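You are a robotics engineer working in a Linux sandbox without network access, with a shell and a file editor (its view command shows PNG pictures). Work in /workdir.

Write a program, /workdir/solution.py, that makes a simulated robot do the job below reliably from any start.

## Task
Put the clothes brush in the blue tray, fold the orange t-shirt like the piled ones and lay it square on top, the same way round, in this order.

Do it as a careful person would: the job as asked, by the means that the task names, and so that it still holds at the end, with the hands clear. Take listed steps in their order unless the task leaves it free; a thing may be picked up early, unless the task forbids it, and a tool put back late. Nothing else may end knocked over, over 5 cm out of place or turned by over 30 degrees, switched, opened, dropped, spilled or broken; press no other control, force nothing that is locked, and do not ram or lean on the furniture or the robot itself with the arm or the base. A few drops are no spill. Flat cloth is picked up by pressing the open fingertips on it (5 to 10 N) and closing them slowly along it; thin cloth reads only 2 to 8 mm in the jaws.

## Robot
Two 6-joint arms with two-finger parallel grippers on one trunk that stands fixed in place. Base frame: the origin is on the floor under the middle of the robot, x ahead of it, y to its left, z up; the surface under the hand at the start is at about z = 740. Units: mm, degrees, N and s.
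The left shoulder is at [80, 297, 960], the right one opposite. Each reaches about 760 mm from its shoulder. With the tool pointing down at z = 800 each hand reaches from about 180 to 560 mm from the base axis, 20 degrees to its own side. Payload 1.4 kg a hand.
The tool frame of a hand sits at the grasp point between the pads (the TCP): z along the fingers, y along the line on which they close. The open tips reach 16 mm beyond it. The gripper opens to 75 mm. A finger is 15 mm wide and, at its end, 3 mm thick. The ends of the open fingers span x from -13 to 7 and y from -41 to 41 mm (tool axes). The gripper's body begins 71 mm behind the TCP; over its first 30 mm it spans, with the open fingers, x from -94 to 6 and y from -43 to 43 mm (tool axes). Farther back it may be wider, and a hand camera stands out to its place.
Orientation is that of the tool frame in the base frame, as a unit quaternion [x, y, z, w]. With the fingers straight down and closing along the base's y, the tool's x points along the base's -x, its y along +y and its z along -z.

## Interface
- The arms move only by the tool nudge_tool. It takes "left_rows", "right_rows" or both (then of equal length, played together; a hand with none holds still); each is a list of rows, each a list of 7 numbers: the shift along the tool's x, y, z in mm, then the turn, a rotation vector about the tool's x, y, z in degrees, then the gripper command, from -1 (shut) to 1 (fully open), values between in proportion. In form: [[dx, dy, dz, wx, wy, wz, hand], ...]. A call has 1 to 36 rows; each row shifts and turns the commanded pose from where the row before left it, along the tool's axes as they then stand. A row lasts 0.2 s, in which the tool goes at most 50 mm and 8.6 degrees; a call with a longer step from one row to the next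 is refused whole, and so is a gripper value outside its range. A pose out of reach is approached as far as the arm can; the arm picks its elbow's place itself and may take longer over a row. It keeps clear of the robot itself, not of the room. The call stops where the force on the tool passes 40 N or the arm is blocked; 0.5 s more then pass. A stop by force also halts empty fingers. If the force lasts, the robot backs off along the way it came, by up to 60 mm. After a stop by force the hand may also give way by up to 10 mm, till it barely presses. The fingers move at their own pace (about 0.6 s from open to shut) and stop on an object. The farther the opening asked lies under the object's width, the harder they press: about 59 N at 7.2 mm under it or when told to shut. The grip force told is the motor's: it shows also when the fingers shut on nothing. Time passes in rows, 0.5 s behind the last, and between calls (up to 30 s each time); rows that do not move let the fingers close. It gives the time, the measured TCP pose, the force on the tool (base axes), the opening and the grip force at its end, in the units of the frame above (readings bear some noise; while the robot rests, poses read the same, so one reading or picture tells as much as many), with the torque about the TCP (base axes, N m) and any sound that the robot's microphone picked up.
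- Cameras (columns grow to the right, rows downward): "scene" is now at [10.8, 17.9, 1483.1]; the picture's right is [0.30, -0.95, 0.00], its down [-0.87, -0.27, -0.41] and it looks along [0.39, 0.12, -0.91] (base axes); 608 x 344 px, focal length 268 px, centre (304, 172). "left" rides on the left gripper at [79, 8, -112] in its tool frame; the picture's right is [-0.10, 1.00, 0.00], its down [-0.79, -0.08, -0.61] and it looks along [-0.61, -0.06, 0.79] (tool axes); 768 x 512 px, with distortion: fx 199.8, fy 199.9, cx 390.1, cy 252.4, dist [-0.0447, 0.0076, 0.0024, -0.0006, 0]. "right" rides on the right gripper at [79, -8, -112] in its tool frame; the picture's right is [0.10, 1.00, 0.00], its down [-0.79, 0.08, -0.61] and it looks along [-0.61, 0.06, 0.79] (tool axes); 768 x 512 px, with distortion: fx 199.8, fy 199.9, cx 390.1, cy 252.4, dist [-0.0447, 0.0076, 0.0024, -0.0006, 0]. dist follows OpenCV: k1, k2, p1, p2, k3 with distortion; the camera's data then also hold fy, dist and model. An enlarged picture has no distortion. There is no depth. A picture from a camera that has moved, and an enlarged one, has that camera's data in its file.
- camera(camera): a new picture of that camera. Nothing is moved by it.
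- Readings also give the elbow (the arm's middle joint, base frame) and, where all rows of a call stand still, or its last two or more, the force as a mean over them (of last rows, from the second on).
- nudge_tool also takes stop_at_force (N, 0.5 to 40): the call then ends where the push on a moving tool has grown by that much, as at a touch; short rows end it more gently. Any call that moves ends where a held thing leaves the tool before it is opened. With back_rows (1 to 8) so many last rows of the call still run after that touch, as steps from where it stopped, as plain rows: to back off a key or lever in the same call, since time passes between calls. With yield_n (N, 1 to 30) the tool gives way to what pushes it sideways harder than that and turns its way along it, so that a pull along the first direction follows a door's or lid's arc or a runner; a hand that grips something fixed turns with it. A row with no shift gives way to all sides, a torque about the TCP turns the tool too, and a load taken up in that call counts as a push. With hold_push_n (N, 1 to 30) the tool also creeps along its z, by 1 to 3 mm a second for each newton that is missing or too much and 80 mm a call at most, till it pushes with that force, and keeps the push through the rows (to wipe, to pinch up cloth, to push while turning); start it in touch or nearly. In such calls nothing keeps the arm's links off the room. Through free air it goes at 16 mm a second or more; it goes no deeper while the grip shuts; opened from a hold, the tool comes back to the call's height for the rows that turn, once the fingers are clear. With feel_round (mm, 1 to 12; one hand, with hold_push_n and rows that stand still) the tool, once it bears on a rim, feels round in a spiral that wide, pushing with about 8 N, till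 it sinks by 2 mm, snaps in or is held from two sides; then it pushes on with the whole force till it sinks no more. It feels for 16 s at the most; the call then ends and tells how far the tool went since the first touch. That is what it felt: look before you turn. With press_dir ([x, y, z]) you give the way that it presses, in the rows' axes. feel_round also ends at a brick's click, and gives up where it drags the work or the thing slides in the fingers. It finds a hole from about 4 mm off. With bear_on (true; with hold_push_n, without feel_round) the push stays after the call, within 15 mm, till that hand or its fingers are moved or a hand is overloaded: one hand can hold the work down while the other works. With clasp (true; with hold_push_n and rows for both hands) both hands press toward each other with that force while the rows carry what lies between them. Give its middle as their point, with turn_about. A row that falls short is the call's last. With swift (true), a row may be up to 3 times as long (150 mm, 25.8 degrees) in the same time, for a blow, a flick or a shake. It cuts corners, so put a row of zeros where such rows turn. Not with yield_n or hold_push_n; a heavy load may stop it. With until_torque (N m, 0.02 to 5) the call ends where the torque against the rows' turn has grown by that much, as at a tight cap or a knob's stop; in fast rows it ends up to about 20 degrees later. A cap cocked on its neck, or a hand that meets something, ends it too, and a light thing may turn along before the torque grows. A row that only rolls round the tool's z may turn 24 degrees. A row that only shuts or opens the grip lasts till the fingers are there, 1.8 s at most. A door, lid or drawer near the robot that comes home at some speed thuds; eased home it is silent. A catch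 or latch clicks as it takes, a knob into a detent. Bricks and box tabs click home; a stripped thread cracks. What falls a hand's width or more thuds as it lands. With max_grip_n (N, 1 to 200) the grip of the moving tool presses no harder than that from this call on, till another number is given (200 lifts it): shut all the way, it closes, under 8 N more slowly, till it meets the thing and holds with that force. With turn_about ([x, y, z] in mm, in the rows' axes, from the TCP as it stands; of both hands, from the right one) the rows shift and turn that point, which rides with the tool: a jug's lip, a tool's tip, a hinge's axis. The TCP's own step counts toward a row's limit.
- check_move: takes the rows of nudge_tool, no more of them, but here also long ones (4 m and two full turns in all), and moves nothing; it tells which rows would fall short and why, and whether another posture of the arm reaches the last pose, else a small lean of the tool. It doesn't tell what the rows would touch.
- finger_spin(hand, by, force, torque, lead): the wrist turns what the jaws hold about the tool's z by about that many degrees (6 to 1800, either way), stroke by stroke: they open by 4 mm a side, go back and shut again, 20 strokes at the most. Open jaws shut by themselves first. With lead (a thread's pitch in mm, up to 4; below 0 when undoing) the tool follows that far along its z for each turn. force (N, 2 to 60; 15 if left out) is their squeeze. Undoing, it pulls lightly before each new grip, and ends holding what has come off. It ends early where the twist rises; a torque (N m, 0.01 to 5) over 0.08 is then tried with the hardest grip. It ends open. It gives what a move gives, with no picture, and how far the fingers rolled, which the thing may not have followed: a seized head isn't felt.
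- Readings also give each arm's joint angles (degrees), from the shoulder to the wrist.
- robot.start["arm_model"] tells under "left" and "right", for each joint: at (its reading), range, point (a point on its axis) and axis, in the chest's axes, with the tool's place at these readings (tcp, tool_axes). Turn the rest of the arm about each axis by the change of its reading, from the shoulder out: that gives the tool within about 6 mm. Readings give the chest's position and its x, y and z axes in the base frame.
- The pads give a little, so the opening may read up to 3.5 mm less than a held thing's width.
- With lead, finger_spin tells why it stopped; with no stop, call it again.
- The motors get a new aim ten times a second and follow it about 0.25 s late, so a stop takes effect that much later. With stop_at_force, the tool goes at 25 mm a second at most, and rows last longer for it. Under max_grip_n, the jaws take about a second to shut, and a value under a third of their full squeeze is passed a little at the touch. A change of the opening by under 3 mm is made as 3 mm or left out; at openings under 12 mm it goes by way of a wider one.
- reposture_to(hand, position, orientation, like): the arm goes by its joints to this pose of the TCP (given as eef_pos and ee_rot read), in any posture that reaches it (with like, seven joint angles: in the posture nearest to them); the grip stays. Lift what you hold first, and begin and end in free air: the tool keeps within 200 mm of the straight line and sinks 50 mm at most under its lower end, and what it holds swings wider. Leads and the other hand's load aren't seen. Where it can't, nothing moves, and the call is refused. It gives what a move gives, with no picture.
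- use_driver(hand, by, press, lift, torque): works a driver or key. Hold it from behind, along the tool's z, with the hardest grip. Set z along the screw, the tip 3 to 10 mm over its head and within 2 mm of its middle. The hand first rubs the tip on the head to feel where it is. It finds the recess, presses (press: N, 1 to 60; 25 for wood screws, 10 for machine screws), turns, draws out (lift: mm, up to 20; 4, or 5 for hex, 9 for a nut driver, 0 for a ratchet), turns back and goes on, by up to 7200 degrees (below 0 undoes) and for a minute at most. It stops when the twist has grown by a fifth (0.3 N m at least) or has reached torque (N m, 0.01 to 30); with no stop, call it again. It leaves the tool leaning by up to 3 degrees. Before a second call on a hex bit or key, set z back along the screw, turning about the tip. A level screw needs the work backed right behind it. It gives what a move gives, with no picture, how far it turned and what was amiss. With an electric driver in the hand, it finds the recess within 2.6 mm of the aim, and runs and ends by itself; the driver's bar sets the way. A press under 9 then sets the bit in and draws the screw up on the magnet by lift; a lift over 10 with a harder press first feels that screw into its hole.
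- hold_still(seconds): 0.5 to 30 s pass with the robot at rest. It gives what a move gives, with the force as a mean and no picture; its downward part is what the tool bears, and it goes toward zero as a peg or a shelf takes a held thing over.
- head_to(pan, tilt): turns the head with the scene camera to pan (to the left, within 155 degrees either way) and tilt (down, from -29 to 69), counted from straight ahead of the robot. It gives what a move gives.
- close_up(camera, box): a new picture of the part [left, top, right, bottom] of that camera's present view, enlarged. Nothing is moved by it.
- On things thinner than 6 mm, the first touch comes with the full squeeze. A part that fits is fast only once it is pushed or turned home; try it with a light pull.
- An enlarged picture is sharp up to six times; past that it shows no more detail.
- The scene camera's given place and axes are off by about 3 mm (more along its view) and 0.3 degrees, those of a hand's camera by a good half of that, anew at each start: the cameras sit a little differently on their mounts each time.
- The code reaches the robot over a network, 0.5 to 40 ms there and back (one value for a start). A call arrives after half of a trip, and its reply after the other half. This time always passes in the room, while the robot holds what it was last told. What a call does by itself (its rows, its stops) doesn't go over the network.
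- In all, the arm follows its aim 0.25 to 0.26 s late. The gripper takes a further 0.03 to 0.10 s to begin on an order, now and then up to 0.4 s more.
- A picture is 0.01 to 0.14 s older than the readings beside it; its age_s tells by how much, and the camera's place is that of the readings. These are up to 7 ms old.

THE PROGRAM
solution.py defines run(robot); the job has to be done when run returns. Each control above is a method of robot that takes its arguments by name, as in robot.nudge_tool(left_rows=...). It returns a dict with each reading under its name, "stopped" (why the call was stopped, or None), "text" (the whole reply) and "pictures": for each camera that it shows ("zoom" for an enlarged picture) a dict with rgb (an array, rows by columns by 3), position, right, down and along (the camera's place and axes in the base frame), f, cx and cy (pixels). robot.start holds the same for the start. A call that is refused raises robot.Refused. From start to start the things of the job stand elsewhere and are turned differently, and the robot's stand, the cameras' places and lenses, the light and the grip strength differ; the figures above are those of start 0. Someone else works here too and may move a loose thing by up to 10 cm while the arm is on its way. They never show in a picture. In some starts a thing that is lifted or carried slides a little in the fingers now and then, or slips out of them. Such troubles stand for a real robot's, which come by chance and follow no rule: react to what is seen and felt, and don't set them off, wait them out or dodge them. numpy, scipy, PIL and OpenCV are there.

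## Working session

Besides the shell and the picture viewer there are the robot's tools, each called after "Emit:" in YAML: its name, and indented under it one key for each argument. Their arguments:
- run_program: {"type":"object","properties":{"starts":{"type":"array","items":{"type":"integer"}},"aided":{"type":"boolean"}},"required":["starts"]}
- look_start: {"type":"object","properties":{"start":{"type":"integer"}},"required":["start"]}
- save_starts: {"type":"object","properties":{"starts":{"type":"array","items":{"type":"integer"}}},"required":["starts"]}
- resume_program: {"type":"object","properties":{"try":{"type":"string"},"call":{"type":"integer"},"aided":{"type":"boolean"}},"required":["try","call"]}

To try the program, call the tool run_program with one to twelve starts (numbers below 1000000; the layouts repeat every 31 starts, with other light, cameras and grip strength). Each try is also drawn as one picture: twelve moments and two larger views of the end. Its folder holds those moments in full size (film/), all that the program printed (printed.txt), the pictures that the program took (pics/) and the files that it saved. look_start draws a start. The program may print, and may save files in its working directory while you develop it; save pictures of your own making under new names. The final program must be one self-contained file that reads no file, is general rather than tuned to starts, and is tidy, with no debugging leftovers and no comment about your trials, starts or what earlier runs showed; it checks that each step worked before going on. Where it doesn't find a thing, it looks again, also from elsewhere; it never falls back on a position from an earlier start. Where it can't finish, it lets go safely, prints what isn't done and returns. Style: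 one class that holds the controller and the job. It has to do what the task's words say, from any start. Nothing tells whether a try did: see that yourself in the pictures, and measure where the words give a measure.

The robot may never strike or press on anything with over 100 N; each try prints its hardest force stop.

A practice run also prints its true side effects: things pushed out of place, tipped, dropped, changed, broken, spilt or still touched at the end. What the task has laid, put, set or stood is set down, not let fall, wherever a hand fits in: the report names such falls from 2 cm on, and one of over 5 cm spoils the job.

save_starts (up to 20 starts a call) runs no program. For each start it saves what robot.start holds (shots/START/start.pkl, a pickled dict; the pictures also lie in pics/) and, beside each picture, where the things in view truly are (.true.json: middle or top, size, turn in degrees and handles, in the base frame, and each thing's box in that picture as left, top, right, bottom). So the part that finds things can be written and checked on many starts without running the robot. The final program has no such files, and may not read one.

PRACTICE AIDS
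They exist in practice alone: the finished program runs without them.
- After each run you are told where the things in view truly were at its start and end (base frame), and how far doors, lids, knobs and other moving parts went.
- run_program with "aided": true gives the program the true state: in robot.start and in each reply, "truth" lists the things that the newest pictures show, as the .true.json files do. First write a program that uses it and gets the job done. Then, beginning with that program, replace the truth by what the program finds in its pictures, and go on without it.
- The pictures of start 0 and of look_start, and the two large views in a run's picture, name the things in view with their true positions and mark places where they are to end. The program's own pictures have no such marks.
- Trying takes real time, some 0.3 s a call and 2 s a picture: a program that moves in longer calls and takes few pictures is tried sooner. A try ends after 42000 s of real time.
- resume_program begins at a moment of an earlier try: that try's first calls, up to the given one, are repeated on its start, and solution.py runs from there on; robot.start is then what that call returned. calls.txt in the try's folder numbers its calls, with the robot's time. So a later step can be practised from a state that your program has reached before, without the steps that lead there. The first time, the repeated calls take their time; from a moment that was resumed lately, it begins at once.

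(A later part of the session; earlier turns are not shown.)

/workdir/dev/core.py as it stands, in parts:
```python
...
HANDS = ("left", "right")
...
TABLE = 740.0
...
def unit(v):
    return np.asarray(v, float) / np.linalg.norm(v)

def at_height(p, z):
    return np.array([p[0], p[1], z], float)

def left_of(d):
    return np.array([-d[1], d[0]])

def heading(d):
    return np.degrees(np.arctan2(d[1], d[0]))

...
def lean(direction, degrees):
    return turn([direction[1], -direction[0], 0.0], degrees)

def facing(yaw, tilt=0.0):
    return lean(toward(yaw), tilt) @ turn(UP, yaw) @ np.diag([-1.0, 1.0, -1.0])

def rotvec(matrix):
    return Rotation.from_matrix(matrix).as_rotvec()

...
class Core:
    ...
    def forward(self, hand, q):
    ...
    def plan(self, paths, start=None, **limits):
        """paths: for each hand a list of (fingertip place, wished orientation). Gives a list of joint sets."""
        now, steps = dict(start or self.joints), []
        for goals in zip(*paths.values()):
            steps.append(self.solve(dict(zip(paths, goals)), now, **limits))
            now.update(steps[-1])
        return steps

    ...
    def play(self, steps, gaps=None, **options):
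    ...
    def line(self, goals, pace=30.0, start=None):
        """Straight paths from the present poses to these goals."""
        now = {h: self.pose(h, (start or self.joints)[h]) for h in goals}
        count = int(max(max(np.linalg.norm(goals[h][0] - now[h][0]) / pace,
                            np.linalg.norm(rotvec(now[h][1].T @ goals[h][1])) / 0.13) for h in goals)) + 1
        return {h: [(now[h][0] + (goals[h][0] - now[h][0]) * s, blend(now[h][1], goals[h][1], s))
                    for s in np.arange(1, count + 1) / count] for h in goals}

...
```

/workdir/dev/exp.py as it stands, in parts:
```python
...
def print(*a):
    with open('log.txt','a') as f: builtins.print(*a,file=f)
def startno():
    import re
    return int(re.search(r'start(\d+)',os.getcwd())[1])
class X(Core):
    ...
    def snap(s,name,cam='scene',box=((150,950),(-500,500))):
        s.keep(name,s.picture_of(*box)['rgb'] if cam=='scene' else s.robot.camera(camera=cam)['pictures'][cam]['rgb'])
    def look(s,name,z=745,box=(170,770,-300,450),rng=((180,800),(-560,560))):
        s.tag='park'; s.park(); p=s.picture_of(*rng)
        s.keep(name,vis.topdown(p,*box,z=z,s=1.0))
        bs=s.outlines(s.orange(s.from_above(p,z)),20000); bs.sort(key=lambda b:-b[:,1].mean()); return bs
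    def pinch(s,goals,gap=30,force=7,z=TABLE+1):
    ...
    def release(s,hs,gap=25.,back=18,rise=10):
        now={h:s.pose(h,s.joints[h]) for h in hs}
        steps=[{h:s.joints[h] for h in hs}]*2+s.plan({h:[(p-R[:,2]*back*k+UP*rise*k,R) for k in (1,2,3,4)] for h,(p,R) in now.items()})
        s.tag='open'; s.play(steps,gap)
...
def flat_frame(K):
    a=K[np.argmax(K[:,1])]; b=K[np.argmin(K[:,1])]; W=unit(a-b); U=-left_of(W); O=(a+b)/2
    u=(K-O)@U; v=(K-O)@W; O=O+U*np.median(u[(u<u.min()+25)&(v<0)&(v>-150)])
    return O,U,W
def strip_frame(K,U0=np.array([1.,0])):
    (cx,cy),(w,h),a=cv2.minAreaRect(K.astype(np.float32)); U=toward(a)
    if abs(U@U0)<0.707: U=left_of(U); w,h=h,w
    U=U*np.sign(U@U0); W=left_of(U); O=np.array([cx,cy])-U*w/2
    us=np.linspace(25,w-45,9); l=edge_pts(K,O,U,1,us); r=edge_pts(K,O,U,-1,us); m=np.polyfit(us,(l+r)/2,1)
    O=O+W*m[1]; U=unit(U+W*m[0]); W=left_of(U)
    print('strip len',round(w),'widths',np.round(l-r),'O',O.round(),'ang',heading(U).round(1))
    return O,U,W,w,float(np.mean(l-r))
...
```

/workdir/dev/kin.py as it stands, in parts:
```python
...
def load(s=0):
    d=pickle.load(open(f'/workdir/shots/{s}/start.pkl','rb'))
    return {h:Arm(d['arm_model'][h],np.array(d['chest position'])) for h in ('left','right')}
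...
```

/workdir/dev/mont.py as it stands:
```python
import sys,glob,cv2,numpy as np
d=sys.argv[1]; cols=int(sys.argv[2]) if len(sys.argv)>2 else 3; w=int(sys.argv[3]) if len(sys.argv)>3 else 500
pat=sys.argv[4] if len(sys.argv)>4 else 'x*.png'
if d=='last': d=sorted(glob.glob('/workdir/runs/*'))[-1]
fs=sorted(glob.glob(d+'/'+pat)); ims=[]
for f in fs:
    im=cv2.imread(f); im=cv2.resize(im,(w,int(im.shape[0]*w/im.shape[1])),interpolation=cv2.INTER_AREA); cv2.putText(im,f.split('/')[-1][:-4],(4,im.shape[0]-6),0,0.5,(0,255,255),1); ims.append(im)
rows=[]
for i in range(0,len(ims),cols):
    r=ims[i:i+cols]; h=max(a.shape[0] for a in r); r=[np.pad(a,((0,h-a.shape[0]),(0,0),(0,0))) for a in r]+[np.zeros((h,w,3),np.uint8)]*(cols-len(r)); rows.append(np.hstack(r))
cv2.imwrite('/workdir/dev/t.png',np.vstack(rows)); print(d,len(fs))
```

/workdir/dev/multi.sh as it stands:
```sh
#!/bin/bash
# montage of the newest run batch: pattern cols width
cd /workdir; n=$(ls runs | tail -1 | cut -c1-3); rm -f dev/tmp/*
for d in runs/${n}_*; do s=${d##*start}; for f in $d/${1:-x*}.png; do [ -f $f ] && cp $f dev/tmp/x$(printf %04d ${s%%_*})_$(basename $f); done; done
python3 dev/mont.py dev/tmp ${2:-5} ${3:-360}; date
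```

```bash
cd /workdir; python3 - <<'E'
import json,glob,numpy as np
for s in range(31):
    T={}
    for f in glob.glob(f'shots/{s}/pics/*.true.json'):
        for t in json.load(open(f))['things']:
            if t['name']=='folded club shirt' and t['centre'][2]<760: continue
            T[t['name']]=t
    c=np.array(T['orange t-shirt']['own_corners']); h=(c[0]+c[1])[:2]/2
    g=lambda n:(np.round(T[n]['centre'][:2]).astype(int).tolist(),int(T[n]['yaw'])) if n in T else None
    print(s,h.round().astype(int).tolist(),'pile',g('folded club shirt'),'br',g('clothes brush'),'tray',g('blue tray'))
E
python3 dev/vis.py runs/010_start3/pics/$(ls runs/010_start3/pics | grep zoom | grep png | head -1) 170 500 -520 -150 781 2.4; ls runs/010_start3/pics | head
```

```text
0 [194, 227] pile ([323, -282], -86) br ([325, -70], 168) tray ([603, -215], -129)
1 [194, 177] pile ([310, -307], -86) br ([270, -142], -10) tray ([542, -237], -95)
2 [194, 77] pile ([304, -424], -90) br ([413, -229], -29) tray ([602, -343], -57)
3 [194, 127] pile ([322, -346], -84) br ([233, -166], 8) tray ([600, -259], -84)
4 [294, 227] pile ([412, -257], -87) br ([381, -35], -47) tray ([636, -230], -93)
5 [294, 227] pile ([421, -230], -83) br ([395, -33], 177) tray ([640, -183], -87)
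6 [244, 227] pile ([364, -304], -89) br ([371, -77], -11) tray ([705, -185], -68)
7 [244, 227] pile ([365, -274], -87) br ([299, -67], -25) tray ([603, -201], -108)
8 [208, 108] pile ([318, -365], -89) br ([395, -131], -5) tray ([581, -311], -95)
9 [194, 127] pile ([307, -395], -88) br ([415, -200], -17) tray ([617, -274], -105)
10 [244, 227] pile ([362, -289], -89) br ([348, -11], 12) tray ([599, -212], -114)
11 [194, 227] pile ([325, -258], -89) br ([251, -50], -2) tray ([611, -224], -123)
12 [294, 277] pile ([419, -221], -87) br ([362, -49], 12) tray ([700, -183], -103)
13 [244, 227] pile ([373, -271], -86) br ([342, -4], -3) tray ([624, -212], -85)
14 [280, 260] pile ([415, -218], -90) br ([355, 24], 30) tray ([627, -171], -95)
15 [244, 177] pile ([374, -306], -91) br ([300, -65], -31) tray ([612, -261], -103)
16 [234, 58] pile ([366, -425], -89) br ([456, -222], -4) tray ([609, -375], -94)
17 [194, 127] pile ([316, -367], -88) br ([397, -96], -2) tray ([530, -252], -93)
18 [240, 56] pile ([356, -413], -88) br ([426, -173], -28) tray ([612, -322], -96)
19 [194, 227] pile ([306, -269], -87) br ([316, -85], -172) tray ([542, -168], -74)
20 [194, 127] pile ([316, -389], -82) br ([322, -185], -36) tray ([550, -260], -90)
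21 [244, 177] pile ([370, -341], -94) br ([333, -129], -9) tray ([589, -308], -95)
22 [201, 202] pile ([322, -258], -87) br ([345, -53], 24) tray ([548, -186], -93)
23 [294, 227] pile ([414, -285], -85) br ([375, -69], 23) tray None
24 [244, 277] pile ([366, -231], -87) br ([405, 44], 11) tray ([627, -124], -91)
25 [194, 227] pile ([320, -272], -84) br ([297, -68], 3) tray ([550, -153], -104)
26 [194, 227] pile ([310, -267], -91) br ([337, -71], 160) tray None
27 [194, 227] pile ([310, -253], -90) br ([264, -2], -3) tray ([558, -204], -64)
28 [244, 277] pile ([368, -219], -83) br ([448, 19], -27) tray None
29 [194, 177] pile ([314, -306], -91) br ([300, -107], -39) tray ([624, -210], -104)
30 [210, 212] pile ([320, -296], -94) br ([388, -111], -23) tray ([562, -202], -82)
000_left.json
000_left.png
000_right.json
000_right.png
000_scene.json
000_scene.png
003_scene.json
003_scene.png
004_zoom.json
004_zoom.png
```

View /workdir/dev/t.png

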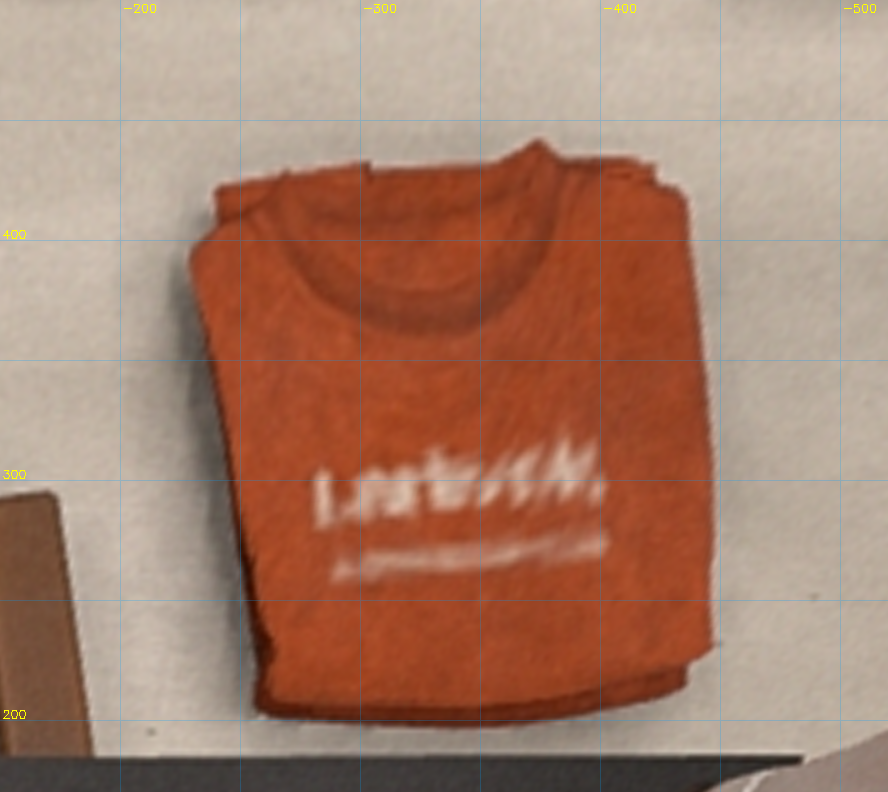

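```bash
cd /workdir; cat >> dev/exp.py <<'E'

def side_frame(K,side,U0):
    """frame of the shirt from one unfolded side: straight side seam and sleeve tip"""
    W0=left_of(U0); tip=K[np.argmax(side*K@W0)]
    u=(K-tip)@U0; v=side*(K-tip)@W0
    E=K[(u>-350)&(u<-130)&(v>-125)]
    m=np.polyfit((E-tip)@U0,(E-tip)@W0,1); U=unit(U0+m[0]*W0); W=left_of(U)
    O=tip-387*U; O=O+W*((E.mean(0)-O)@W-side*182)
    return O,U,W,tip
def side_fold(c,K,side,U0,goal=None,edge=(117,117),k=0.8,lag=0,hem_u=22,slack=6,cuff=0.2,roll=45,zend=14):
    O,U,W,tip=side_frame(K,side,U0); ang=heading(U)
    up,lo=np.array([387.,275]),np.array([281.,222]); n=unit([-53,106])
    for f in np.arange(cuff,0.9,0.05):
        s=up+(lo-up)*f-9*n; A=O+s[0]*U+side*s[1]*W
        if np.linalg.norm(A-[60,300])<655: break
    r=np.linalg.norm(A-[60,300]); tl=np.clip((r-440)/5.2,10,42)
    H=O+hem_u*U+side*174*W; rh=np.linalg.norm(H-[60,-300])
    Rh=facing(ang,0) if side<0 else facing(ang+80,np.clip((rh-440)/5.2,25,42))
    got=c.pinch({'left':(A,facing(ang+side*25,tl)),'right':(H,Rh)})
    print('frame',O.round(),round(ang,1),'cuff',round(f,2),'held',[c.state[h+'_grip_width'] for h in HANDS])
    tow=np.zeros(2) if goal is None else np.array(goal)-O
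    paths={}
    for h,P,L,du in (('left',A,s[1]-edge[1],-slack),('right',H,174-edge[0],0)):
        R0=got[h][1]; d=side*W; path=[]
        have=np.degrees(np.arcsin(R0[:2,2]@d)); add=max(roll-have,0) if have<roll-15 else 10
        nt=int(np.linalg.norm(tow)/14)
        phases=[(a,0) for a in np.arange(1,4)/3*0.25]+[(0.25,t/max(nt,1)) for t in range(1,nt+1)]+[(a,1) for a in 0.25+0.75*np.arange(1,12)/11]
        for a,t in phases:
            p=P+tow*t-d*L*(1-np.cos(np.pi*a))+U*du*min(1,4*a)-d*lag*a*(nt>0)
            path.append((at_height(p,TABLE+4+zend*a+k*L*np.sin(np.pi*a)),lean(d,add*a)@R0))
        paths[h]=path
    c.tag='arc'; c.play(c.plan(paths)); c.release(HANDS)
    return U
def half_fold(c,K,grip='across',inset=22,lift=230,over=0,U0=np.array([1.,0])):
    O,U,W,L,w=strip_frame(K,U0); ang=heading(U); v=w/2-inset
    if grip=='across': got=c.pinch({'left':(O+10*U+v*W,facing(ang-90,15)),'right':(O+10*U-v*W,facing(ang+90,25))})
    else:
        v=w/2-9; got=c.pinch({'left':(O+20*U+v*W,facing(ang,0)),'right':(O+20*U-v*W,facing(ang+10,0))})
    print('held',[c.state[h+'_grip_width'] for h in HANDS])
    def both(u,z,pitch=0): return {h:(at_height(O+u*U+s*v*W,TABLE+z),lean(U,pitch)@got[h][1]) for h,s in (('left',1),('right',-1))}
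    c.tag='lift'
    c.play(c.plan(c.line(both(15,lift),pace=16))); c.snap('lifted',box=((150,800),(-200,450)))
    return both
E
cat > solution.py <<'E'
import sys; sys.path.insert(0,'/workdir/dev')
from exp import *
def run(robot):
    c=X(robot); c.state=robot.head_to(pan=0,tilt=60)
    V=startno()//31
    P=[dict(),dict(edge=(112,122)),dict(k=0.95),dict(k=0.65),dict(cuff=0.45),dict(slack=0,hem_u=35)][V]
    K=c.look('flat')[0]; O,U,W=flat_frame(K)
    U=side_fold(c,K,-1,U,goal=(225,125),**P)
    K=c.look('first')[0]
    U=side_fold(c,K,1,U,**P)
    K=c.look('second')[0]
    half_fold(c,K,grip=('across','side')[V%2])
E
```

```text
(no output)
```

Emit:
run_program:
  starts: [11,42,73,104,135,166]
  aided: true

```text
start 11: the program ran to its end; ended at 55 s after 23 calls; force stops 0; side effects: club tee is still touched; picture: runs/011_start11/film.png
truly, at the start (base frame, mm): clothes brush middle [251.0, -50.0, 757.0], turned -2.0 degrees; tee tray top [611.0, -224.0, 744.0], turned -123.0 degrees; orange t-shirt middle [454.0, 240.0, 742.0], its own corners (two of the hem, then the upper outer ends) [[204.0, 45.0, 742.0], [185.0, 409.0, 743.0], [567.0, 521.0, 743.0], [595.0, -27.0, 743.0]], the middle of its top edge [678.0, 252.0, 742.0], 100% lying open; folded club shirt middle [325.0, -258.0, 771.0], turned -89.0 degrees; folded club shirt middle [323.0, -266.0, 750.0], turned -91.0 degrees; blue tray middle [611.0, -224.0, 751.0], turned -123.0 degrees
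truly, at the end (base frame, mm): clothes brush middle [251.0, -50.0, 757.0], turned -2.0 degrees; tee tray top [611.0, -224.0, 744.0], turned -123.0 degrees; orange t-shirt middle [379.0, 276.0, 770.0], its own corners (two of the hem, then the upper outer ends) [[133.0, 168.0, 742.0], [182.0, 377.0, 962.0], [453.0, 550.0, 742.0], [507.0, 20.0, 742.0]], the middle of its top edge [589.0, 294.0, 742.0], 86% lying open; paper tape roll middle [224.0, 560.0, 752.0], turned -90.0 degrees; folded club shirt middle [325.0, -258.0, 771.0], turned -89.0 degrees; folded club shirt middle [323.0, -266.0, 750.0], turned -91.0 degrees
truly, parts that move: mailer left inner wall turns from 90 (shut) to 0 (open) degrees: 0 at the start, 0 to 0 on the way, 0 at the end; mailer left wall top turns from 90 (shut) to 0 (open) degrees: 0 at the start, 0 to 0 on the way, 0 at the end; mailer left outer wall turns from 90 (shut) to 0 (open) degrees: -0 at the start, -0 to -0 on the way, -0 at the end; mailer left back ear turns from 90 (shut) to 0 (open) degrees: 0 at the start, 0 to 0 on the way, 0 at the end; mailer left lid wing turns from 90 (shut) to 0 (open) degrees: 0 at the start, 0 to 0 on the way, 0 at the end; room door lever turns from 0 (shut) to 40 (open) degrees: -0 at the start, -0 to -0 on the way, -0 at the end; mailer back wall turns from 90 (shut) to 0 (open) degrees: -0 at the start, -0 to -0 on the way, -0 at the end

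start 42: the program ran to its end; ended at 63 s after 23 calls; force stops 1, the hardest at 52 N; side effects: club tee is still touched; picture: runs/011_start42/film.png
truly, at the start (base frame, mm): clothes brush middle [251.0, -50.0, 757.0], turned -2.0 degrees; tee tray top [611.0, -224.0, 744.0], turned -123.0 degrees; orange t-shirt middle [454.0, 240.0, 742.0], its own corners (two of the hem, then the upper outer ends) [[204.0, 45.0, 742.0], [185.0, 409.0, 743.0], [567.0, 521.0, 743.0], [595.0, -27.0, 743.0]], the middle of its top edge [678.0, 252.0, 742.0], 100% lying open; folded club shirt middle [325.0, -258.0, 771.0], turned -89.0 degrees; folded club shirt middle [323.0, -266.0, 750.0], turned -91.0 degrees; blue tray middle [611.0, -224.0, 751.0], turned -123.0 degrees
truly, at the end (base frame, mm): clothes brush middle [251.0, -50.0, 757.0], turned -2.0 degrees; tee tray top [611.0, -224.0, 744.0], turned -123.0 degrees; orange t-shirt middle [384.0, 180.0, 806.0], its own corners (two of the hem, then the upper outer ends) [[219.0, 28.0, 964.0], [230.0, 332.0, 963.0], [492.0, 423.0, 742.0], [458.0, 191.0, 756.0]], the middle of its top edge [579.0, 148.0, 742.0], 64% lying open; paper tape roll middle [224.0, 560.0, 752.0], turned -90.0 degrees; folded club shirt middle [325.0, -258.0, 771.0], turned -89.0 degrees; folded club shirt middle [323.0, -266.0, 750.0], turned -91.0 degrees
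truly, parts that move: mailer left inner wall turns from 90 (shut) to 0 (open) degrees: 0 at the start, 0 to 0 on the way, 0 at the end; mailer left wall top turns from 90 (shut) to 0 (open) degrees: 0 at the start, 0 to 0 on the way, 0 at the end; mailer left outer wall turns from 90 (shut) to 0 (open) degrees: -0 at the start, -0 to -0 on the way, -0 at the end; mailer left back ear turns from 90 (shut) to 0 (open) degrees: 0 at the start, 0 to 0 on the way, 0 at the end; mailer left lid wing turns from 90 (shut) to 0 (open) degrees: 0 at the start, 0 to 0 on the way, 0 at the end; mailer back wall turns from 90 (shut) to 0 (open) degrees: -0 at the start, -0 to -0 on the way, -0 at the end

start 73: the program ran to its end; ended at 60 s after 24 calls; force stops 0; side effects: none; picture: runs/011_start73/film.png
truly, at the start (base frame, mm): clothes brush middle [251.0, -50.0, 757.0], turned -2.0 degrees; tee tray top [611.0, -224.0, 744.0], turned -123.0 degrees; orange t-shirt middle [454.0, 240.0, 742.0], its own corners (two of the hem, then the upper outer ends) [[204.0, 45.0, 742.0], [185.0, 409.0, 743.0], [567.0, 521.0, 743.0], [595.0, -27.0, 743.0]], the middle of its top edge [678.0, 252.0, 742.0], 100% lying open; folded club shirt middle [325.0, -258.0, 771.0], turned -89.0 degrees; folded club shirt middle [323.0, -266.0, 750.0], turned -91.0 degrees; blue tray middle [611.0, -224.0, 751.0], turned -123.0 degrees
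truly, at the end (base frame, mm): clothes brush middle [251.0, -52.0, 757.0], turned -4.0 degrees; tee tray top [611.0, -224.0, 744.0], turned -123.0 degrees; orange t-shirt middle [462.0, 135.0, 749.0], its own corners (two of the hem, then the upper outer ends) [[231.0, 65.0, 763.0], [224.0, 188.0, 742.0], [557.0, 140.0, 778.0], [553.0, 225.0, 751.0]], the middle of its top edge [665.0, 195.0, 742.0], 46% lying open; folded club shirt middle [325.0, -258.0, 771.0], turned -89.0 degrees; folded club shirt middle [323.0, -266.0, 750.0], turned -91.0 degrees; blue tray middle [611.0, -224.0, 751.0], turned -123.0 degrees; paper tape roll middle [224.0, 560.0, 752.0], turned -90.0 degrees
truly, parts that move: mailer left inner wall turns from 90 (shut) to 0 (open) degrees: 0 at the start, 0 to 0 on the way, 0 at the end; mailer left outer wall turns from 90 (shut) to 0 (open) degrees: -0 at the start, -0 to -0 on the way, -0 at the end; mailer left back ear turns from 90 (shut) to 0 (open) degrees: 0 at the start, 0 to 0 on the way, 0 at the end; mailer left front ear turns from 90 (shut) to 0 (open) degrees: -0 at the start, -0 to -0 on the way, -0 at the end; mailer left lid wing turns from 90 (shut) to 0 (open) degrees: 0 at the start, 0 to 0 on the way, 0 at the end

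start 104: the program ran to its end; ended at 64 s after 24 calls; force stops 1, the hardest at 56 N; side effects: club tee is still touched; picture: runs/011_start104/film.png
truly, at the start (base frame, mm): clothes brush middle [251.0, -50.0, 757.0], turned -2.0 degrees; tee tray top [611.0, -224.0, 744.0], turned -123.0 degrees; orange t-shirt middle [454.0, 240.0, 742.0], its own corners (two of the hem, then the upper outer ends) [[204.0, 45.0, 742.0], [185.0, 409.0, 743.0], [567.0, 521.0, 743.0], [595.0, -27.0, 743.0]], the middle of its top edge [678.0, 252.0, 742.0], 100% lying open; folded club shirt middle [325.0, -258.0, 771.0], turned -89.0 degrees; folded club shirt middle [323.0, -266.0, 750.0], turned -91.0 degrees; paper tape roll middle [224.0, 560.0, 752.0], turned -90.0 degrees; blue tray middle [611.0, -224.0, 751.0], turned -123.0 degrees
truly, at the end (base frame, mm): clothes brush middle [251.0, -56.0, 759.0], turned -5.0 degrees; tee tray top [611.0, -224.0, 744.0], turned -123.0 degrees; orange t-shirt middle [378.0, 103.0, 802.0], its own corners (two of the hem, then the upper outer ends) [[218.0, -10.0, 940.0], [202.0, 173.0, 961.0], [475.0, 98.0, 762.0], [469.0, 166.0, 748.0]], the middle of its top edge [568.0, 151.0, 742.0], 46% lying open; folded club shirt middle [325.0, -258.0, 771.0], turned -89.0 degrees; folded club shirt middle [323.0, -266.0, 750.0], turned -91.0 degrees
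truly, parts that move: mailer left inner wall turns from 90 (shut) to 0 (open) degrees: 0 at the start, 0 to 0 on the way, 0 at the end; mailer left wall top turns from 90 (shut) to 0 (open) degrees: 0 at the start, 0 to 0 on the way, 0 at the end; mailer left outer wall turns from 90 (shut) to 0 (open) degrees: -0 at the start, -0 to -0 on the way, -0 at the end; mailer left back ear turns from 90 (shut) to 0 (open) degrees: 0 at the start, 0 to 0 on the way, 0 at the end; mailer left lid wing turns from 90 (shut) to 0 (open) degrees: 0 at the start, 0 to 0 on the way, 0 at the end; mailer back wall turns from 90 (shut) to 0 (open) degrees: -0 at the start, -0 to -0 on the way, -0 at the end

start 135: the program ran to its end; ended at 56 s after 24 calls; force stops 0; side effects: club tee is still touched; picture: runs/011_start135/film.png
truly, at the start (base frame, mm): clothes brush middle [251.0, -50.0, 757.0], turned -2.0 degrees; tee tray top [611.0, -224.0, 744.0], turned -123.0 degrees; orange t-shirt middle [454.0, 240.0, 742.0], its own corners (two of the hem, then the upper outer ends) [[204.0, 45.0, 742.0], [185.0, 409.0, 743.0], [567.0, 521.0, 743.0], [595.0, -27.0, 743.0]], the middle of its top edge [678.0, 252.0, 742.0], 100% lying open; folded club shirt middle [325.0, -258.0, 771.0], turned -89.0 degrees; folded club shirt middle [323.0, -266.0, 750.0], turned -91.0 degrees; blue tray middle [611.0, -224.0, 751.0], turned -123.0 degrees
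truly, at the end (base frame, mm): clothes brush middle [251.0, -50.0, 757.0], turned -2.0 degrees; tee tray top [611.0, -224.0, 744.0], turned -123.0 degrees; orange t-shirt middle [403.0, 239.0, 845.0], its own corners (two of the hem, then the upper outer ends) [[255.0, 109.0, 836.0], [317.0, 185.0, 774.0], [390.0, 370.0, 745.0], [473.0, 83.0, 741.0]], the middle of its top edge [531.0, 352.0, 753.0], 29% lying open; paper tape roll middle [224.0, 560.0, 752.0], turned -90.0 degrees
truly, parts that move: mailer left inner wall turns from 90 (shut) to 0 (open) degrees: 0 at the start, 0 to 0 on the way, 0 at the end; mailer left wall top turns from 90 (shut) to 0 (open) degrees: 0 at the start, 0 to 0 on the way, 0 at the end; mailer left outer wall turns from 90 (shut) to 0 (open) degrees: -0 at the start, -0 to -0 on the way, -0 at the end; mailer left back ear turns from 90 (shut) to 0 (open) degrees: 0 at the start, 0 to 0 on the way, 0 at the end; mailer left front ear turns from 90 (shut) to 0 (open) degrees: -0 at the start, -0 to -0 on the way, -0 at the end; mailer left lid wing turns from 90 (shut) to 0 (open) degrees: 0 at the start, 0 to 0 on the way, 0 at the end

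start 166: the program ran to its end; ended at 51 s after 23 calls; force stops 0; side effects: none; picture: runs/011_start166/film.png
truly, at the start (base frame, mm): clothes brush middle [251.0, -50.0, 757.0], turned -2.0 degrees; tee tray top [611.0, -224.0, 744.0], turned -123.0 degrees; orange t-shirt middle [454.0, 240.0, 742.0], its own corners (two of the hem, then the upper outer ends) [[204.0, 45.0, 742.0], [185.0, 409.0, 743.0], [567.0, 521.0, 743.0], [595.0, -27.0, 743.0]], the middle of its top edge [678.0, 252.0, 742.0], 100% lying open; folded club shirt middle [325.0, -258.0, 771.0], turned -89.0 degrees; folded club shirt middle [323.0, -266.0, 750.0], turned -91.0 degrees; blue tray middle [611.0, -224.0, 751.0], turned -123.0 degrees; paper tape roll middle [224.0, 560.0, 752.0], turned -90.0 degrees
truly, at the end (base frame, mm): clothes brush middle [251.0, -55.0, 757.0], turned -8.0 degrees; tee tray top [611.0, -224.0, 744.0], turned -123.0 degrees; orange t-shirt middle [439.0, 207.0, 745.0], its own corners (two of the hem, then the upper outer ends) [[236.0, 56.0, 758.0], [152.0, 282.0, 742.0], [502.0, 470.0, 741.0], [566.0, 218.0, 768.0]], the middle of its top edge [640.0, 255.0, 765.0], 78% lying open; folded club shirt middle [325.0, -258.0, 771.0], turned -89.0 degrees; folded club shirt middle [323.0, -266.0, 750.0], turned -91.0 degrees; paper tape roll middle [224.0, 560.0, 752.0], turned -90.0 degrees; blue tray middle [611.0, -224.0, 751.0], turned -123.0 degrees
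truly, parts that move: mailer left inner wall turns from 90 (shut) to 0 (open) degrees: 0 at the start, 0 to 0 on the way, 0 at the end; mailer left back ear turns from 90 (shut) to 0 (open) degrees: 0 at the start, 0 to 0 on the way, 0 at the end; mailer left lid wing turns from 90 (shut) to 0 (open) degrees: 0 at the start, 0 to 0 on the way, 0 at the end; mailer left wall top turns from 90 (shut) to 0 (open) degrees: 0 at the start, 0 to 0 on the way, 0 at the end; mailer left outer wall turns from 90 (shut) to 0 (open) degrees: -0 at the start, -0 to -0 on the way, -0 at the end
/workdir/dev/exp.py:86: RankWarning: Polyfit may be poorly conditioned
  m=np.polyfit((E-tip)@U0,(E-tip)@W0,1); U=unit(U0+m[0]*W0); W=left_of(U)
```

```bash
cd /workdir; head -12 runs/011_start11/log.txt | cut -c1-230; for s in 42 73 104 135 166; do echo == $s; grep -E "held|!|strip|force" runs/011_start$s/log.txt | cut -c1-200; done; bash dev/multi.sh 'x0[2-4]*' 6 266
```

```text
[4.7/3] park  | l tip[311 559 948] z[ 0.14  0.11 -0.98] err[ 1 -1  3] F[3 2 2] w74.9/0 | r tip[ 308 -556  946] z[ 0.13 -0.1  -0.99] err[-2  4  1] F[-1  2  0] w74.9/0
   pinch left [574. -17. 741.] miss 0.0 q [32. 67. 57. 23. 93.  5.] dR [-1. -1. -4.]
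   pinch right [222.  47. 741.] miss 0.2 q [57. 47. 94. 43. 84. 59.] dR [ 0.  6. -5.]
[10.1/7] over  | l tip[577 -13 810] z[ 0.48 -0.25 -0.84] err[ 3  3 14] F[-5  4  1] w30.2/0 | r tip[226  49 802] z[-0.05  0.02 -1.  ] err[4 1 6] F[-1 -2  1] w29.9/0
      ! left hand out of reach, approached as far as the arm can: row 23 (row 23: the arm would meet the other arm; short by 4.0 mm and 0.0 degrees)
[11.6/20] down  | l tip[577 -19 745] z[ 0.5  -0.24 -0.83] err[ 27 -17  43] F[-8  6 12] w30.2/0 | r tip[219  48 742] z[-0.12  0.   -0.99] err[-1 10 16] F[ 0 -2  5] w29.9/0
      ! right hand out of reach, approached as far as the arm can: row 4 (row 4: the arm would meet the robot's body; short by 9.0 mm and 1.0 degrees)
[12.3/37] close  | l tip[577 -18 744] z[ 0.51 -0.24 -0.83] err[ 27 -17  43] F[ 0  0 16] w24.1/0 | r tip[218  49 742] z[-0.12  0.01 -0.99] err[-1 11 16] F[ 0 -1  5] w23.8/0
      ! right hand out of reach, approached as far as the arm can: row 1 (row 1: the arm would meet the robot's body; short by 10.0 mm and 1.0 degrees)
frame [191. 220.] 2.9 cuff 0.2 held [24.1, 23.8]
[13.8/70] arc  | l tip[573 -11 745] z[ 0.48 -0.27 -0.83] err[ -14 -182   -9] F[ 4 -2  6] w2.2/51 | r tip[219  49 743] z[-0.12 -0.01 -0.99] err[-30 -23 -14] F[-1 -1  2] w0.0/40
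      ! right hand out of reach, approached as far as the arm can: row 1 (row 1: the arm would meet the other arm; short by 9.0 mm and 2.0 degrees)
== 42
      ! left hand out of reach, approached as far as the arm can: row 22 (row 22: the arm would meet the other arm; short by 12.0 mm and 1.0 degrees)
      ! right hand out of reach, approached as far as the arm can: row 5 (row 5: the arm would meet the robot's body; short by 9.0 mm and 1.0 degrees)
      ! stops so far: 1
      ! stopped in row 2 (right hand): the arm was blocked (arm near the robot's body); the commanded pose is now the measured one
frame [185. 229.] 3.0 cuff 0.2 held [21.6, 24.3]
      ! stops so far: 1
      ! stops so far: 1
      ! stops so far: 1
      ! left hand out of reach, approached as far as the arm can: row 35 (row 35: the arm would meet the other arm; short by 12.0 mm and 0.0 degrees)
      ! stops so far: 1
      ! left hand out of reach, approached as far as the arm can: row 1 (row 1: the arm would meet the other arm; short by 18.0 mm and 1.0 degrees)
      ! right hand out of reach, approached as far as the arm can: row 1 (row 1: the arm would meet the other arm; short by 30.0 mm and 1.0 degrees)
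      ! stops so far: 1
[35.0/149] close stopped in row 3 (right hand): the force on the tool passed its limit at 52 N (the readings are from after the stop); the commanded pose is now the measured one | l tip[570 427 747] z
      ! stops so far: 2, the hardest at 52 N
      ! stopped in row 3 (right hand): the force on the tool passed its limit at 52 N (the readings are from after the stop); the commanded pose is now the measured one
frame [214. 164.] 0.5 cuff 0.2 held [23.5, 24.3]
      ! left hand out of reach, approached as far as the arm can: row 10 (row 10: the arm would meet the other arm; short by 24.0 mm and 2.0 degrees)
      ! stops so far: 2, the hardest at 52 N
      ! stops so far: 2, the hardest at 52 N
      ! stops so far: 2, the hardest at 52 N
strip len 502 widths [317. 313. 306. 303. 296. 291. 353. 385. 293.] O [214. 183.] ang 6.0
      ! stops so far: 2, the hardest at 52 N
      ! stops so far: 2, the hardest at 52 N
      ! stops so far: 2, the hardest at 52 N
held [3.0, 7.0]
      ! stops so far: 2, the hardest at 52 N
== 73
      ! left hand out of reach, approached as far as the arm can: row 22 (row 22: the arm would meet the other arm; short by 13.0 mm and 1.0 degrees)
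      ! right hand out of reach, approached as far as the arm can: row 5 (row 5: the arm would meet the robot's body; short by 9.0 mm and 1.0 degrees)
      ! left hand out of reach, approached as far as the arm can: row 2 (row 2: the arm would meet the other arm; short by 13.0 mm and 2.0 degrees)
      ! stops so far: 1
      ! stopped in row 2 (right hand): the arm was blocked (arm near the robot's body); the commanded pose is now the measured one
frame [186. 230.] 3.0 cuff 0.2 held [21.6, 24.2]
      ! stops so far: 1
      ! stops so far: 1
      ! stops so far: 1
      ! stops so far: 1
      ! stops so far: 1
      ! stops so far: 1
      ! stops so far: 1
frame [210. 120.] 5.4 cuff 0.2 held [2.0, 0.0]
      ! stops so far: 1
      ! stops so far: 1
      ! stops so far: 1
strip len 482 widths [ 85. 176. 172. 168. 163. 175. 185. 194. 193.] O [216.  62.] ang 16.3
      ! stops so far: 2
      ! stopped in row 24 (left hand): the arm was blocked (arm near the other arm); the commanded pose is now the measured one
      ! left hand out of reach, approached as far as the arm can: row 1 (row 1: the arm would meet the other arm; short by 8.0 mm and 4.0 degrees)
      ! right hand out of reach, approached as far as the arm can: row 1 (row 1: the arm would meet the other arm; short by 11.0 mm and 5.0 degrees)
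      ! stops so far: 2
      ! left hand out of reach, approached as far as the arm can: row 1 (row 1: the arm would meet the other arm; short by 15.0 mm and 6.0 degrees)
      ! right hand out of reach, approached as far as the arm can: row 1 (row 1: the arm would meet the other arm; short by 14.0 mm and 4.0 degrees)
      ! stops so far: 3
      ! stopped in row 1 (left hand): the arm was blocked (arm near the other arm); the commanded pose is now the measured one
held [23.7, 23.7]
      ! left hand out of reach, approached as far as the arm can: row 1 (row 1: the arm would meet the other arm; short by 6.0 mm and 3.0 degrees)
      ! right hand out of reach, approached as far as the arm can: row 1 (row 1: the arm would meet the other arm; short by 12.0 mm and 5.0 degrees)
      ! stops so far: 3
== 104
      ! left hand out of reach, approached as far as the arm can: row 22 (row 22: the arm would meet the other arm; short by 5.0 mm and 0.0 degrees)
      ! right hand out of reach, approached as far as the arm can: row 5 (row 5: the arm would meet the robot's body; short by 10.0 mm and 1.0 degrees)
      ! stops so far: 1
      ! stopped in row 2 (right hand): the arm was blocked (arm near the robot's body); the commanded pose is now the measured one
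frame [190. 229.] 2.8 cuff 0.2 held [23.6, 25.6]
      ! stops so far: 1
      ! stops so far: 1
      ! stops so far: 1
      ! stops so far: 1
      ! stops so far: 1
      ! stops so far: 1
      ! stops so far: 1
frame [207. 126.] 6.7 cuff 0.2 held [2.4, 0.0]
      ! stops so far: 1
      ! stops so far: 1
      ! stops so far: 1
strip len 485 widths [212. 215. 206. 196. 189. 198. 206. 217. 223.] O [212.  70.] ang 15.4
      ! stops so far: 1
[53.6/303] down stopped in row 5 (right hand): the force on the tool passed its limit at 56 N (the readings are from after the stop); the commanded pose is now the measured one | l tip[204 171 744] z[
      ! stops so far: 2, the hardest at 56 N
      ! stopped in row 5 (right hand): the force on the tool passed its limit at 56 N (the readings are from after the stop); the commanded pose is now the measured one
      ! stops so far: 2, the hardest at 56 N
held [3.2, 6.8]
      ! stops so far: 2, the hardest at 56 N
== 135
      ! left hand out of reach, approached as far as the arm can: row 23 (row 23: the arm would meet the other arm; short by 20.0 mm and 1.0 degrees)
      ! right hand out of reach, approached as far as the arm can: row 5 (row 5: the arm would meet the robot's body; short by 10.0 mm and 1.0 degrees)
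      ! left hand out of reach, approached as far as the arm can: row 1 (row 1: the arm would meet the other arm; short by 14.0 mm and 2.0 degrees)
      ! right hand out of reach, approached as far as the arm can: row 1 (row 1: the arm would meet the robot's body; short by 19.0 mm and 1.0 degrees)
frame [180. 232.] 3.0 cuff 0.45 held [23.6, 24.2]
      ! right hand out of reach, approached as far as the arm can: row 1 (row 1: the arm would meet the other arm; short by 10.0 mm and 2.0 degrees)
      ! right hand out of reach, approached as far as the arm can: row 1 (row 1: the arm would meet the robot's body; short by 24.0 mm and 3.0 degrees)
      ! right hand out of reach, approached as far as the arm can: row 1 (row 1: the arm would meet the robot's body; short by 34.0 mm and 2.0 degrees)
frame [175. 219.] 2.9 cuff 0.45 held [24.2, 24.2]
      ! left hand out of reach, approached as far as the arm can: row 18 (row 18: the arm would meet the other arm; short by 20.0 mm and 2.0 degrees)
      ! right hand out of reach, approached as far as the arm can: row 18 (row 18: the arm would meet the other arm; short by 8.0 mm and 3.0 degrees)
      ! left hand out of reach, approached as far as the arm can: row 3 (row 3: the arm would meet the other arm; short by 15.0 mm and 0.0 degrees)
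      ! right hand out of reach, approached as far as the arm can: row 3 (row 3: the arm would meet the other arm; short by 25.0 mm and 0.0 degrees)
      ! right hand out of reach, approached as far as the arm can: row 1 (row 1: the arm would meet the other arm; short by 45.0 mm and 4.0 degrees)
strip len 295 widths [145. 183. 216. 231. 232. 210. 152. 159. 196.] O [365. 237.] ang -39.7
      ! stops so far: 1
      ! stopped in row 3 (left hand): the arm was blocked (arm near the other arm); the commanded pose is now the measured one
      ! stops so far: 1
      ! stops so far: 1
held [2.8, 6.2]
      ! stops so far: 1
== 166
      ! right hand out of reach, approached as far as the arm can: row 4 (row 4: the arm would meet the robot's body; short by 4.0 mm and 0.0 degrees)
      ! right hand out of reach, approached as far as the arm can: row 1 (row 1: the arm would meet the robot's body; short by 10.0 mm and 1.0 degrees)
frame [185. 228.] 3.2 cuff 0.2 held [24.1, 23.6]
      ! right hand out of reach, approached as far as the arm can: row 32 (row 32: the arm would meet the robot's body; short by 16.0 mm and 1.0 degrees)
      ! right hand out of reach, approached as far as the arm can: row 3 (row 3: the arm would meet the robot's body; short by 18.0 mm and 0.0 degrees)
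      ! right hand out of reach, approached as far as the arm can: row 1 (row 1: the arm would meet the robot's body; short by 35.0 mm and 3.0 degrees)
frame [264.  74.] 28.8 cuff 0.2 held [24.1, 24.1]
strip len 491 widths [190. 289. 288. 284. 279. 272. 325. 351. 279.] O [194. 110.] ang 25.3
      ! left hand out of reach, approached as far as the arm can: row 19 (row 19: the arm would meet the robot's body; short by 6.0 mm and 1.0 degrees)
      ! left hand out of reach, approached as far as the arm can: row 1 (row 1: the arm would meet the robot's body; short by 17.0 mm and 2.0 degrees)
      ! left hand out of reach, approached as far as the arm can: row 1 (row 1: the arm would meet the robot's body; short by 35.0 mm and 5.0 degrees)
held [24.4, 24.1]
      ! left hand out of reach, approached as far as the arm can: row 1 (row 1: the arm would meet the robot's body; short by 25.0 mm and 2.0 degrees)
dev/tmp 18
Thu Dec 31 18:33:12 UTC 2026
```

View /workdir/dev/t.png

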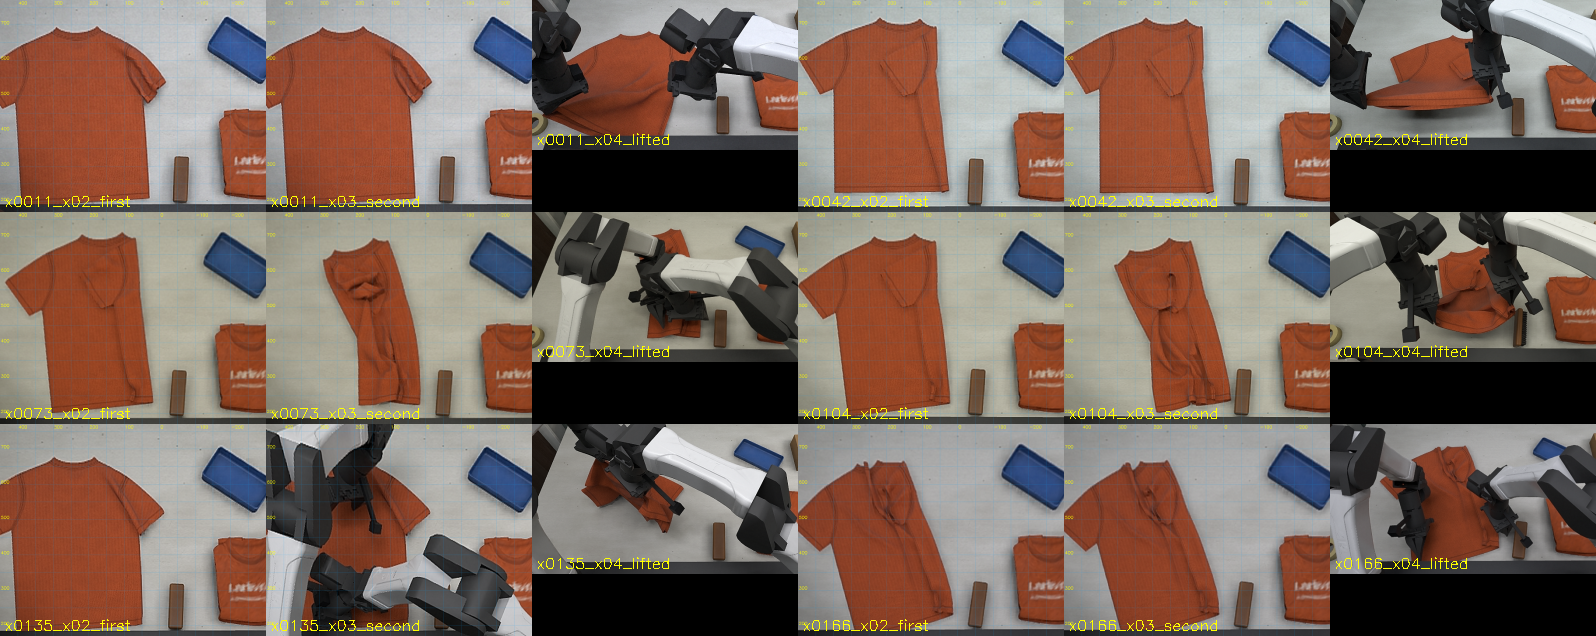

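```bash
cd /workdir; python3 -c "import torch" ; python3 -c "import jax"; python3 -c "import numba"; cat > solution.py <<'E'
import sys; sys.path.insert(0,'/workdir/dev')
from exp import *
def rows(c,seq):
    aim=dict(c.aim); out={h:[] for h in HANDS}
    for st in seq:
        for h in HANDS:
            p0,r0=aim[h]; p,r=st.get(h,aim[h])
            out[h].append([float(v) for v in np.r_[r0.T@(p-p0),np.degrees(rotvec(r0.T@r)),1]]); aim[h]=(p,r)
    return {h+'_rows':v for h,v in out.items()}
def run(robot):
    c=X(robot)
    L=lambda y,x=400:(np.array([x,y,900.]),facing(0,0))
    base={'left':L(200),'right':L(-100)}
    seq=[base]
    for y in (60,40,30,20,0,-20,-60): seq+=[{'left':L(y)},base]
    t=time.time(); r=robot.check_move(**rows(c,seq)); print(time.time()-t,r)
    seq=[base]
    for y in (80,70,60,50,40,20): seq+=[{'left':L(y),'right':L(-y)},base]
    t=time.time(); r=robot.check_move(**rows(c,seq)); print(time.time()-t,r['text'])
    print(robot.start['arm_model']['left'])
E
```

```text
Traceback (most recent call last):
  File "<string>", line 1, in <module>
    import torch
ModuleNotFoundError: No module named 'torch'
Traceback (most recent call last):
  File "<string>", line 1, in <module>
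    import jax
ModuleNotFoundError: No module named 'jax'
Traceback (most recent call last):
  File "<string>", line 1, in <module>
    import numba
ModuleNotFoundError: No module named 'numba'
```

Emit:
run_program:
  starts: [11]
  aided: true

```text
start 11: the program ran to its end; ended at 0 s after 2 calls; force stops 0; side effects: none; picture: runs/012_start11/film.png
truly, at the start (base frame, mm): clothes brush middle [251.0, -50.0, 757.0], turned -2.0 degrees; tee tray top [611.0, -224.0, 744.0], turned -123.0 degrees; orange t-shirt middle [454.0, 240.0, 742.0], its own corners (two of the hem, then the upper outer ends) [[204.0, 45.0, 742.0], [185.0, 409.0, 743.0], [567.0, 521.0, 743.0], [595.0, -27.0, 743.0]], the middle of its top edge [678.0, 252.0, 742.0], 100% lying open; folded club shirt middle [325.0, -258.0, 771.0], turned -89.0 degrees; folded club shirt middle [323.0, -266.0, 750.0], turned -91.0 degrees; blue tray middle [611.0, -224.0, 751.0], turned -123.0 degrees
truly, at the end (base frame, mm): clothes brush middle [251.0, -50.0, 757.0], turned -2.0 degrees; tee tray top [611.0, -224.0, 744.0], turned -123.0 degrees; orange t-shirt middle [454.0, 240.0, 742.0], its own corners (two of the hem, then the upper outer ends) [[204.0, 45.0, 742.0], [185.0, 409.0, 743.0], [567.0, 521.0, 743.0], [595.0, -27.0, 743.0]], the middle of its top edge [678.0, 252.0, 742.0], 100% lying open; folded club shirt middle [325.0, -258.0, 771.0], turned -89.0 degrees; folded club shirt middle [323.0, -266.0, 750.0], turned -91.0 degrees; blue tray middle [611.0, -224.0, 751.0], turned -123.0 degrees
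```

```bash
cd /workdir; cat runs/012_start11/log.txt | cut -c1-2500
```

```text
0.38881421089172363 {'stopped': None, 'text': 'left hand would fall short: row 6, 8, 10, 12, 13, 14, 15 (row 6: the arm would meet the other arm; short by 12.0 mm and 0.0 degrees; another posture of the arm reaches the last pose)', 'left hand would fall short': 'row 6, 8, 10, 12, 13, 14, 15 (row 6: the arm would meet the other arm; short by 12.0 mm and 0.0 degrees; another posture of the arm reaches the last pose)', 'truth': [{'name': 'clothes brush', 'centre': [251.0, -50.0, 757.0], 'size': [124.0, 40.0, 34.0], 'yaw': -2.0, 'tilt': 0, 'foot_top_z': [740.0, 774.0]}, {'name': 'tee tray', 'top': [611.0, -224.0, 744.0], 'size': [179.0, 89.0], 'yaw': -123.0}, {'name': 'orange t-shirt', 'centre': [454.0, 240.0, 742.0], 'corners': [[595.0, -27.0, 743.0], [567.0, 521.0, 743.0], [185.0, 409.0, 743.0], [204.0, 45.0, 742.0]], 'top_z': 747.0, 'own_corners': [[204.0, 45.0, 742.0], [185.0, 409.0, 743.0], [567.0, 521.0, 743.0], [595.0, -27.0, 743.0]], 'lies_open': 1.0, 'neck': [678.0, 252.0, 742.0]}, {'name': 'folded club shirt', 'centre': [325.0, -258.0, 771.0], 'size': [215.0, 244.0, 21.0], 'yaw': -89.0, 'tilt': 0, 'foot_top_z': [761.0, 781.0]}, {'name': 'folded club shirt', 'centre': [323.0, -266.0, 750.0], 'size': [215.0, 244.0, 21.0], 'yaw': -91.0, 'tilt': 0, 'foot_top_z': [738.0, 762.0]}, {'name': 'blue tray', 'centre': [611.0, -224.0, 751.0], 'size': [185.0, 95.0, 22.0], 'yaw': -123.0, 'tilt': 0, 'foot_top_z': [740.0, 762.0]}], 'pictures': {}}
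0.5196056365966797 left hand would fall short: row 4, 6, 8, 10, 11, 12 (row 4: the arm would meet the other arm; short by 5.0 mm and 0.0 degrees; another posture of the arm reaches the last pose)
right hand would fall short: row 8, 10, 12 (row 8: the arm would meet the other arm; short by 8.0 mm and 0.0 degrees; another posture of the arm reaches the last pose)
{'at': [28.06, 11.75, 0.0, 81.35, 86.81, 89.5, 27.98], 'range': [[-148.0, 173.0], [-88.0, 118.0], [0.0, 0.0], [2.0, 175.0], [-88.0, 88.0], [2.0, 178.0], [-118.0, 118.0]], 'point': [[60.0, 300.0, -40.9], [77.6, 290.6, 0.0], [77.6, 290.6, 0.0], [125.1, 265.3, 258.5], [343.9, 148.7, 305.1], [378.8, 130.1, 231.1], [343.9, 148.4, 195.8]], 'axis': [[0.0, 0.0, -1.0], [0.4703, 0.8825, 0.0], [0.0, 0.0, 0.0], [0.4703, 0.8825, 0.0], [0.4703, 0.8825, 0.0], [0.8825, -0.4703, 0.0013], [0.0029, 0.0083, 1.0]], 'slides': [False, False, False, False, False, False, False], 'tcp': [299.5, 147.3, 64.9], 'tool_axes': [[-1.0, 0.0014, 0.0029], [0.0014, 1.0, -0.0083], [-0.0029, -0.0083, -1.0]]}
```

```bash
cd /workdir; cat > dev/col.py <<'E'
import numpy as np,pickle,os
from scipy.spatial.transform import Rotation
import core
HANDS=core.HANDS
ST=pickle.load(open('/workdir/shots/0/start.pkl','rb'))
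QREF=np.radians([0,0,90,90,90,0])
class Rob: start=ST
C=core.Core(Rob())
def links(h,q,c=C):
    arm=c.arms[h]; q=np.atleast_2d(q); rot=np.tile(np.eye(3),(len(q),1,1)); sh=np.zeros((len(q),3)); R=[];S=[]
    for k,p,a in zip(arm['cross'],arm['points'],(q-arm['zero']).T):
        P=rot@p+sh; rot=rot@(np.eye(3)+np.sin(a)[:,None,None]*k+(1-np.cos(a))[:,None,None]*(k@k)); sh=P-rot@p; R.append(rot); S.append(sh)
    return np.stack(R,1),np.stack(S,1)
def frames(h,q):
    """R,S such that a point c (at QREF, relative to (60,+-300,960)) of link i is R[i]@c+S[i]"""
    R,S=links(h,q); R0,S0=links(h,QREF); base=np.array([60,300 if h=='left' else -300,960.])
    Rr=R@R0.transpose(0,1,3,2); return Rr,S+np.einsum('nlij,lj->nli',Rr,base-S0[0])
if __name__=='__main__':
    for h in HANDS:
        t,r,p=C.forward(h,QREF); b=np.array([60,300 if h=='left' else -300,960.]); print(h,(p[0]-b).round(1),(t-b).round(1),r.round(2))
E
python3 dev/col.py
```

```text
left [[ 0.000e+00 -1.000e-01 -4.080e+01]
 [ 2.000e+01 -2.000e-01  1.000e-01]
 [ 2.000e+01 -2.000e-01  2.641e+02]
 [ 2.650e+02 -1.000e-01  3.241e+02]
 [ 3.045e+02 -1.000e-01  2.501e+02]
 [ 2.650e+02 -1.000e-01  2.148e+02]] [[ 2.21e+02 -1.00e-01  8.39e+01]] [[[-1. -0.  0.]
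  [-0.  1. -0.]
  [-0. -0. -1.]]]
right [[ 0.000e+00 -1.000e-01 -4.080e+01]
 [ 2.000e+01 -1.000e-01  1.000e-01]
 [ 2.000e+01 -0.000e+00  2.641e+02]
 [ 2.650e+02 -0.000e+00  3.241e+02]
 [ 3.045e+02 -1.000e-01  2.501e+02]
 [ 2.650e+02 -2.000e-01  2.148e+02]] [[ 2.21e+02 -2.00e-01  8.38e+01]] [[[-1.  0.  0.]
  [ 0.  1. -0.]
  [-0. -0. -1.]]]
```

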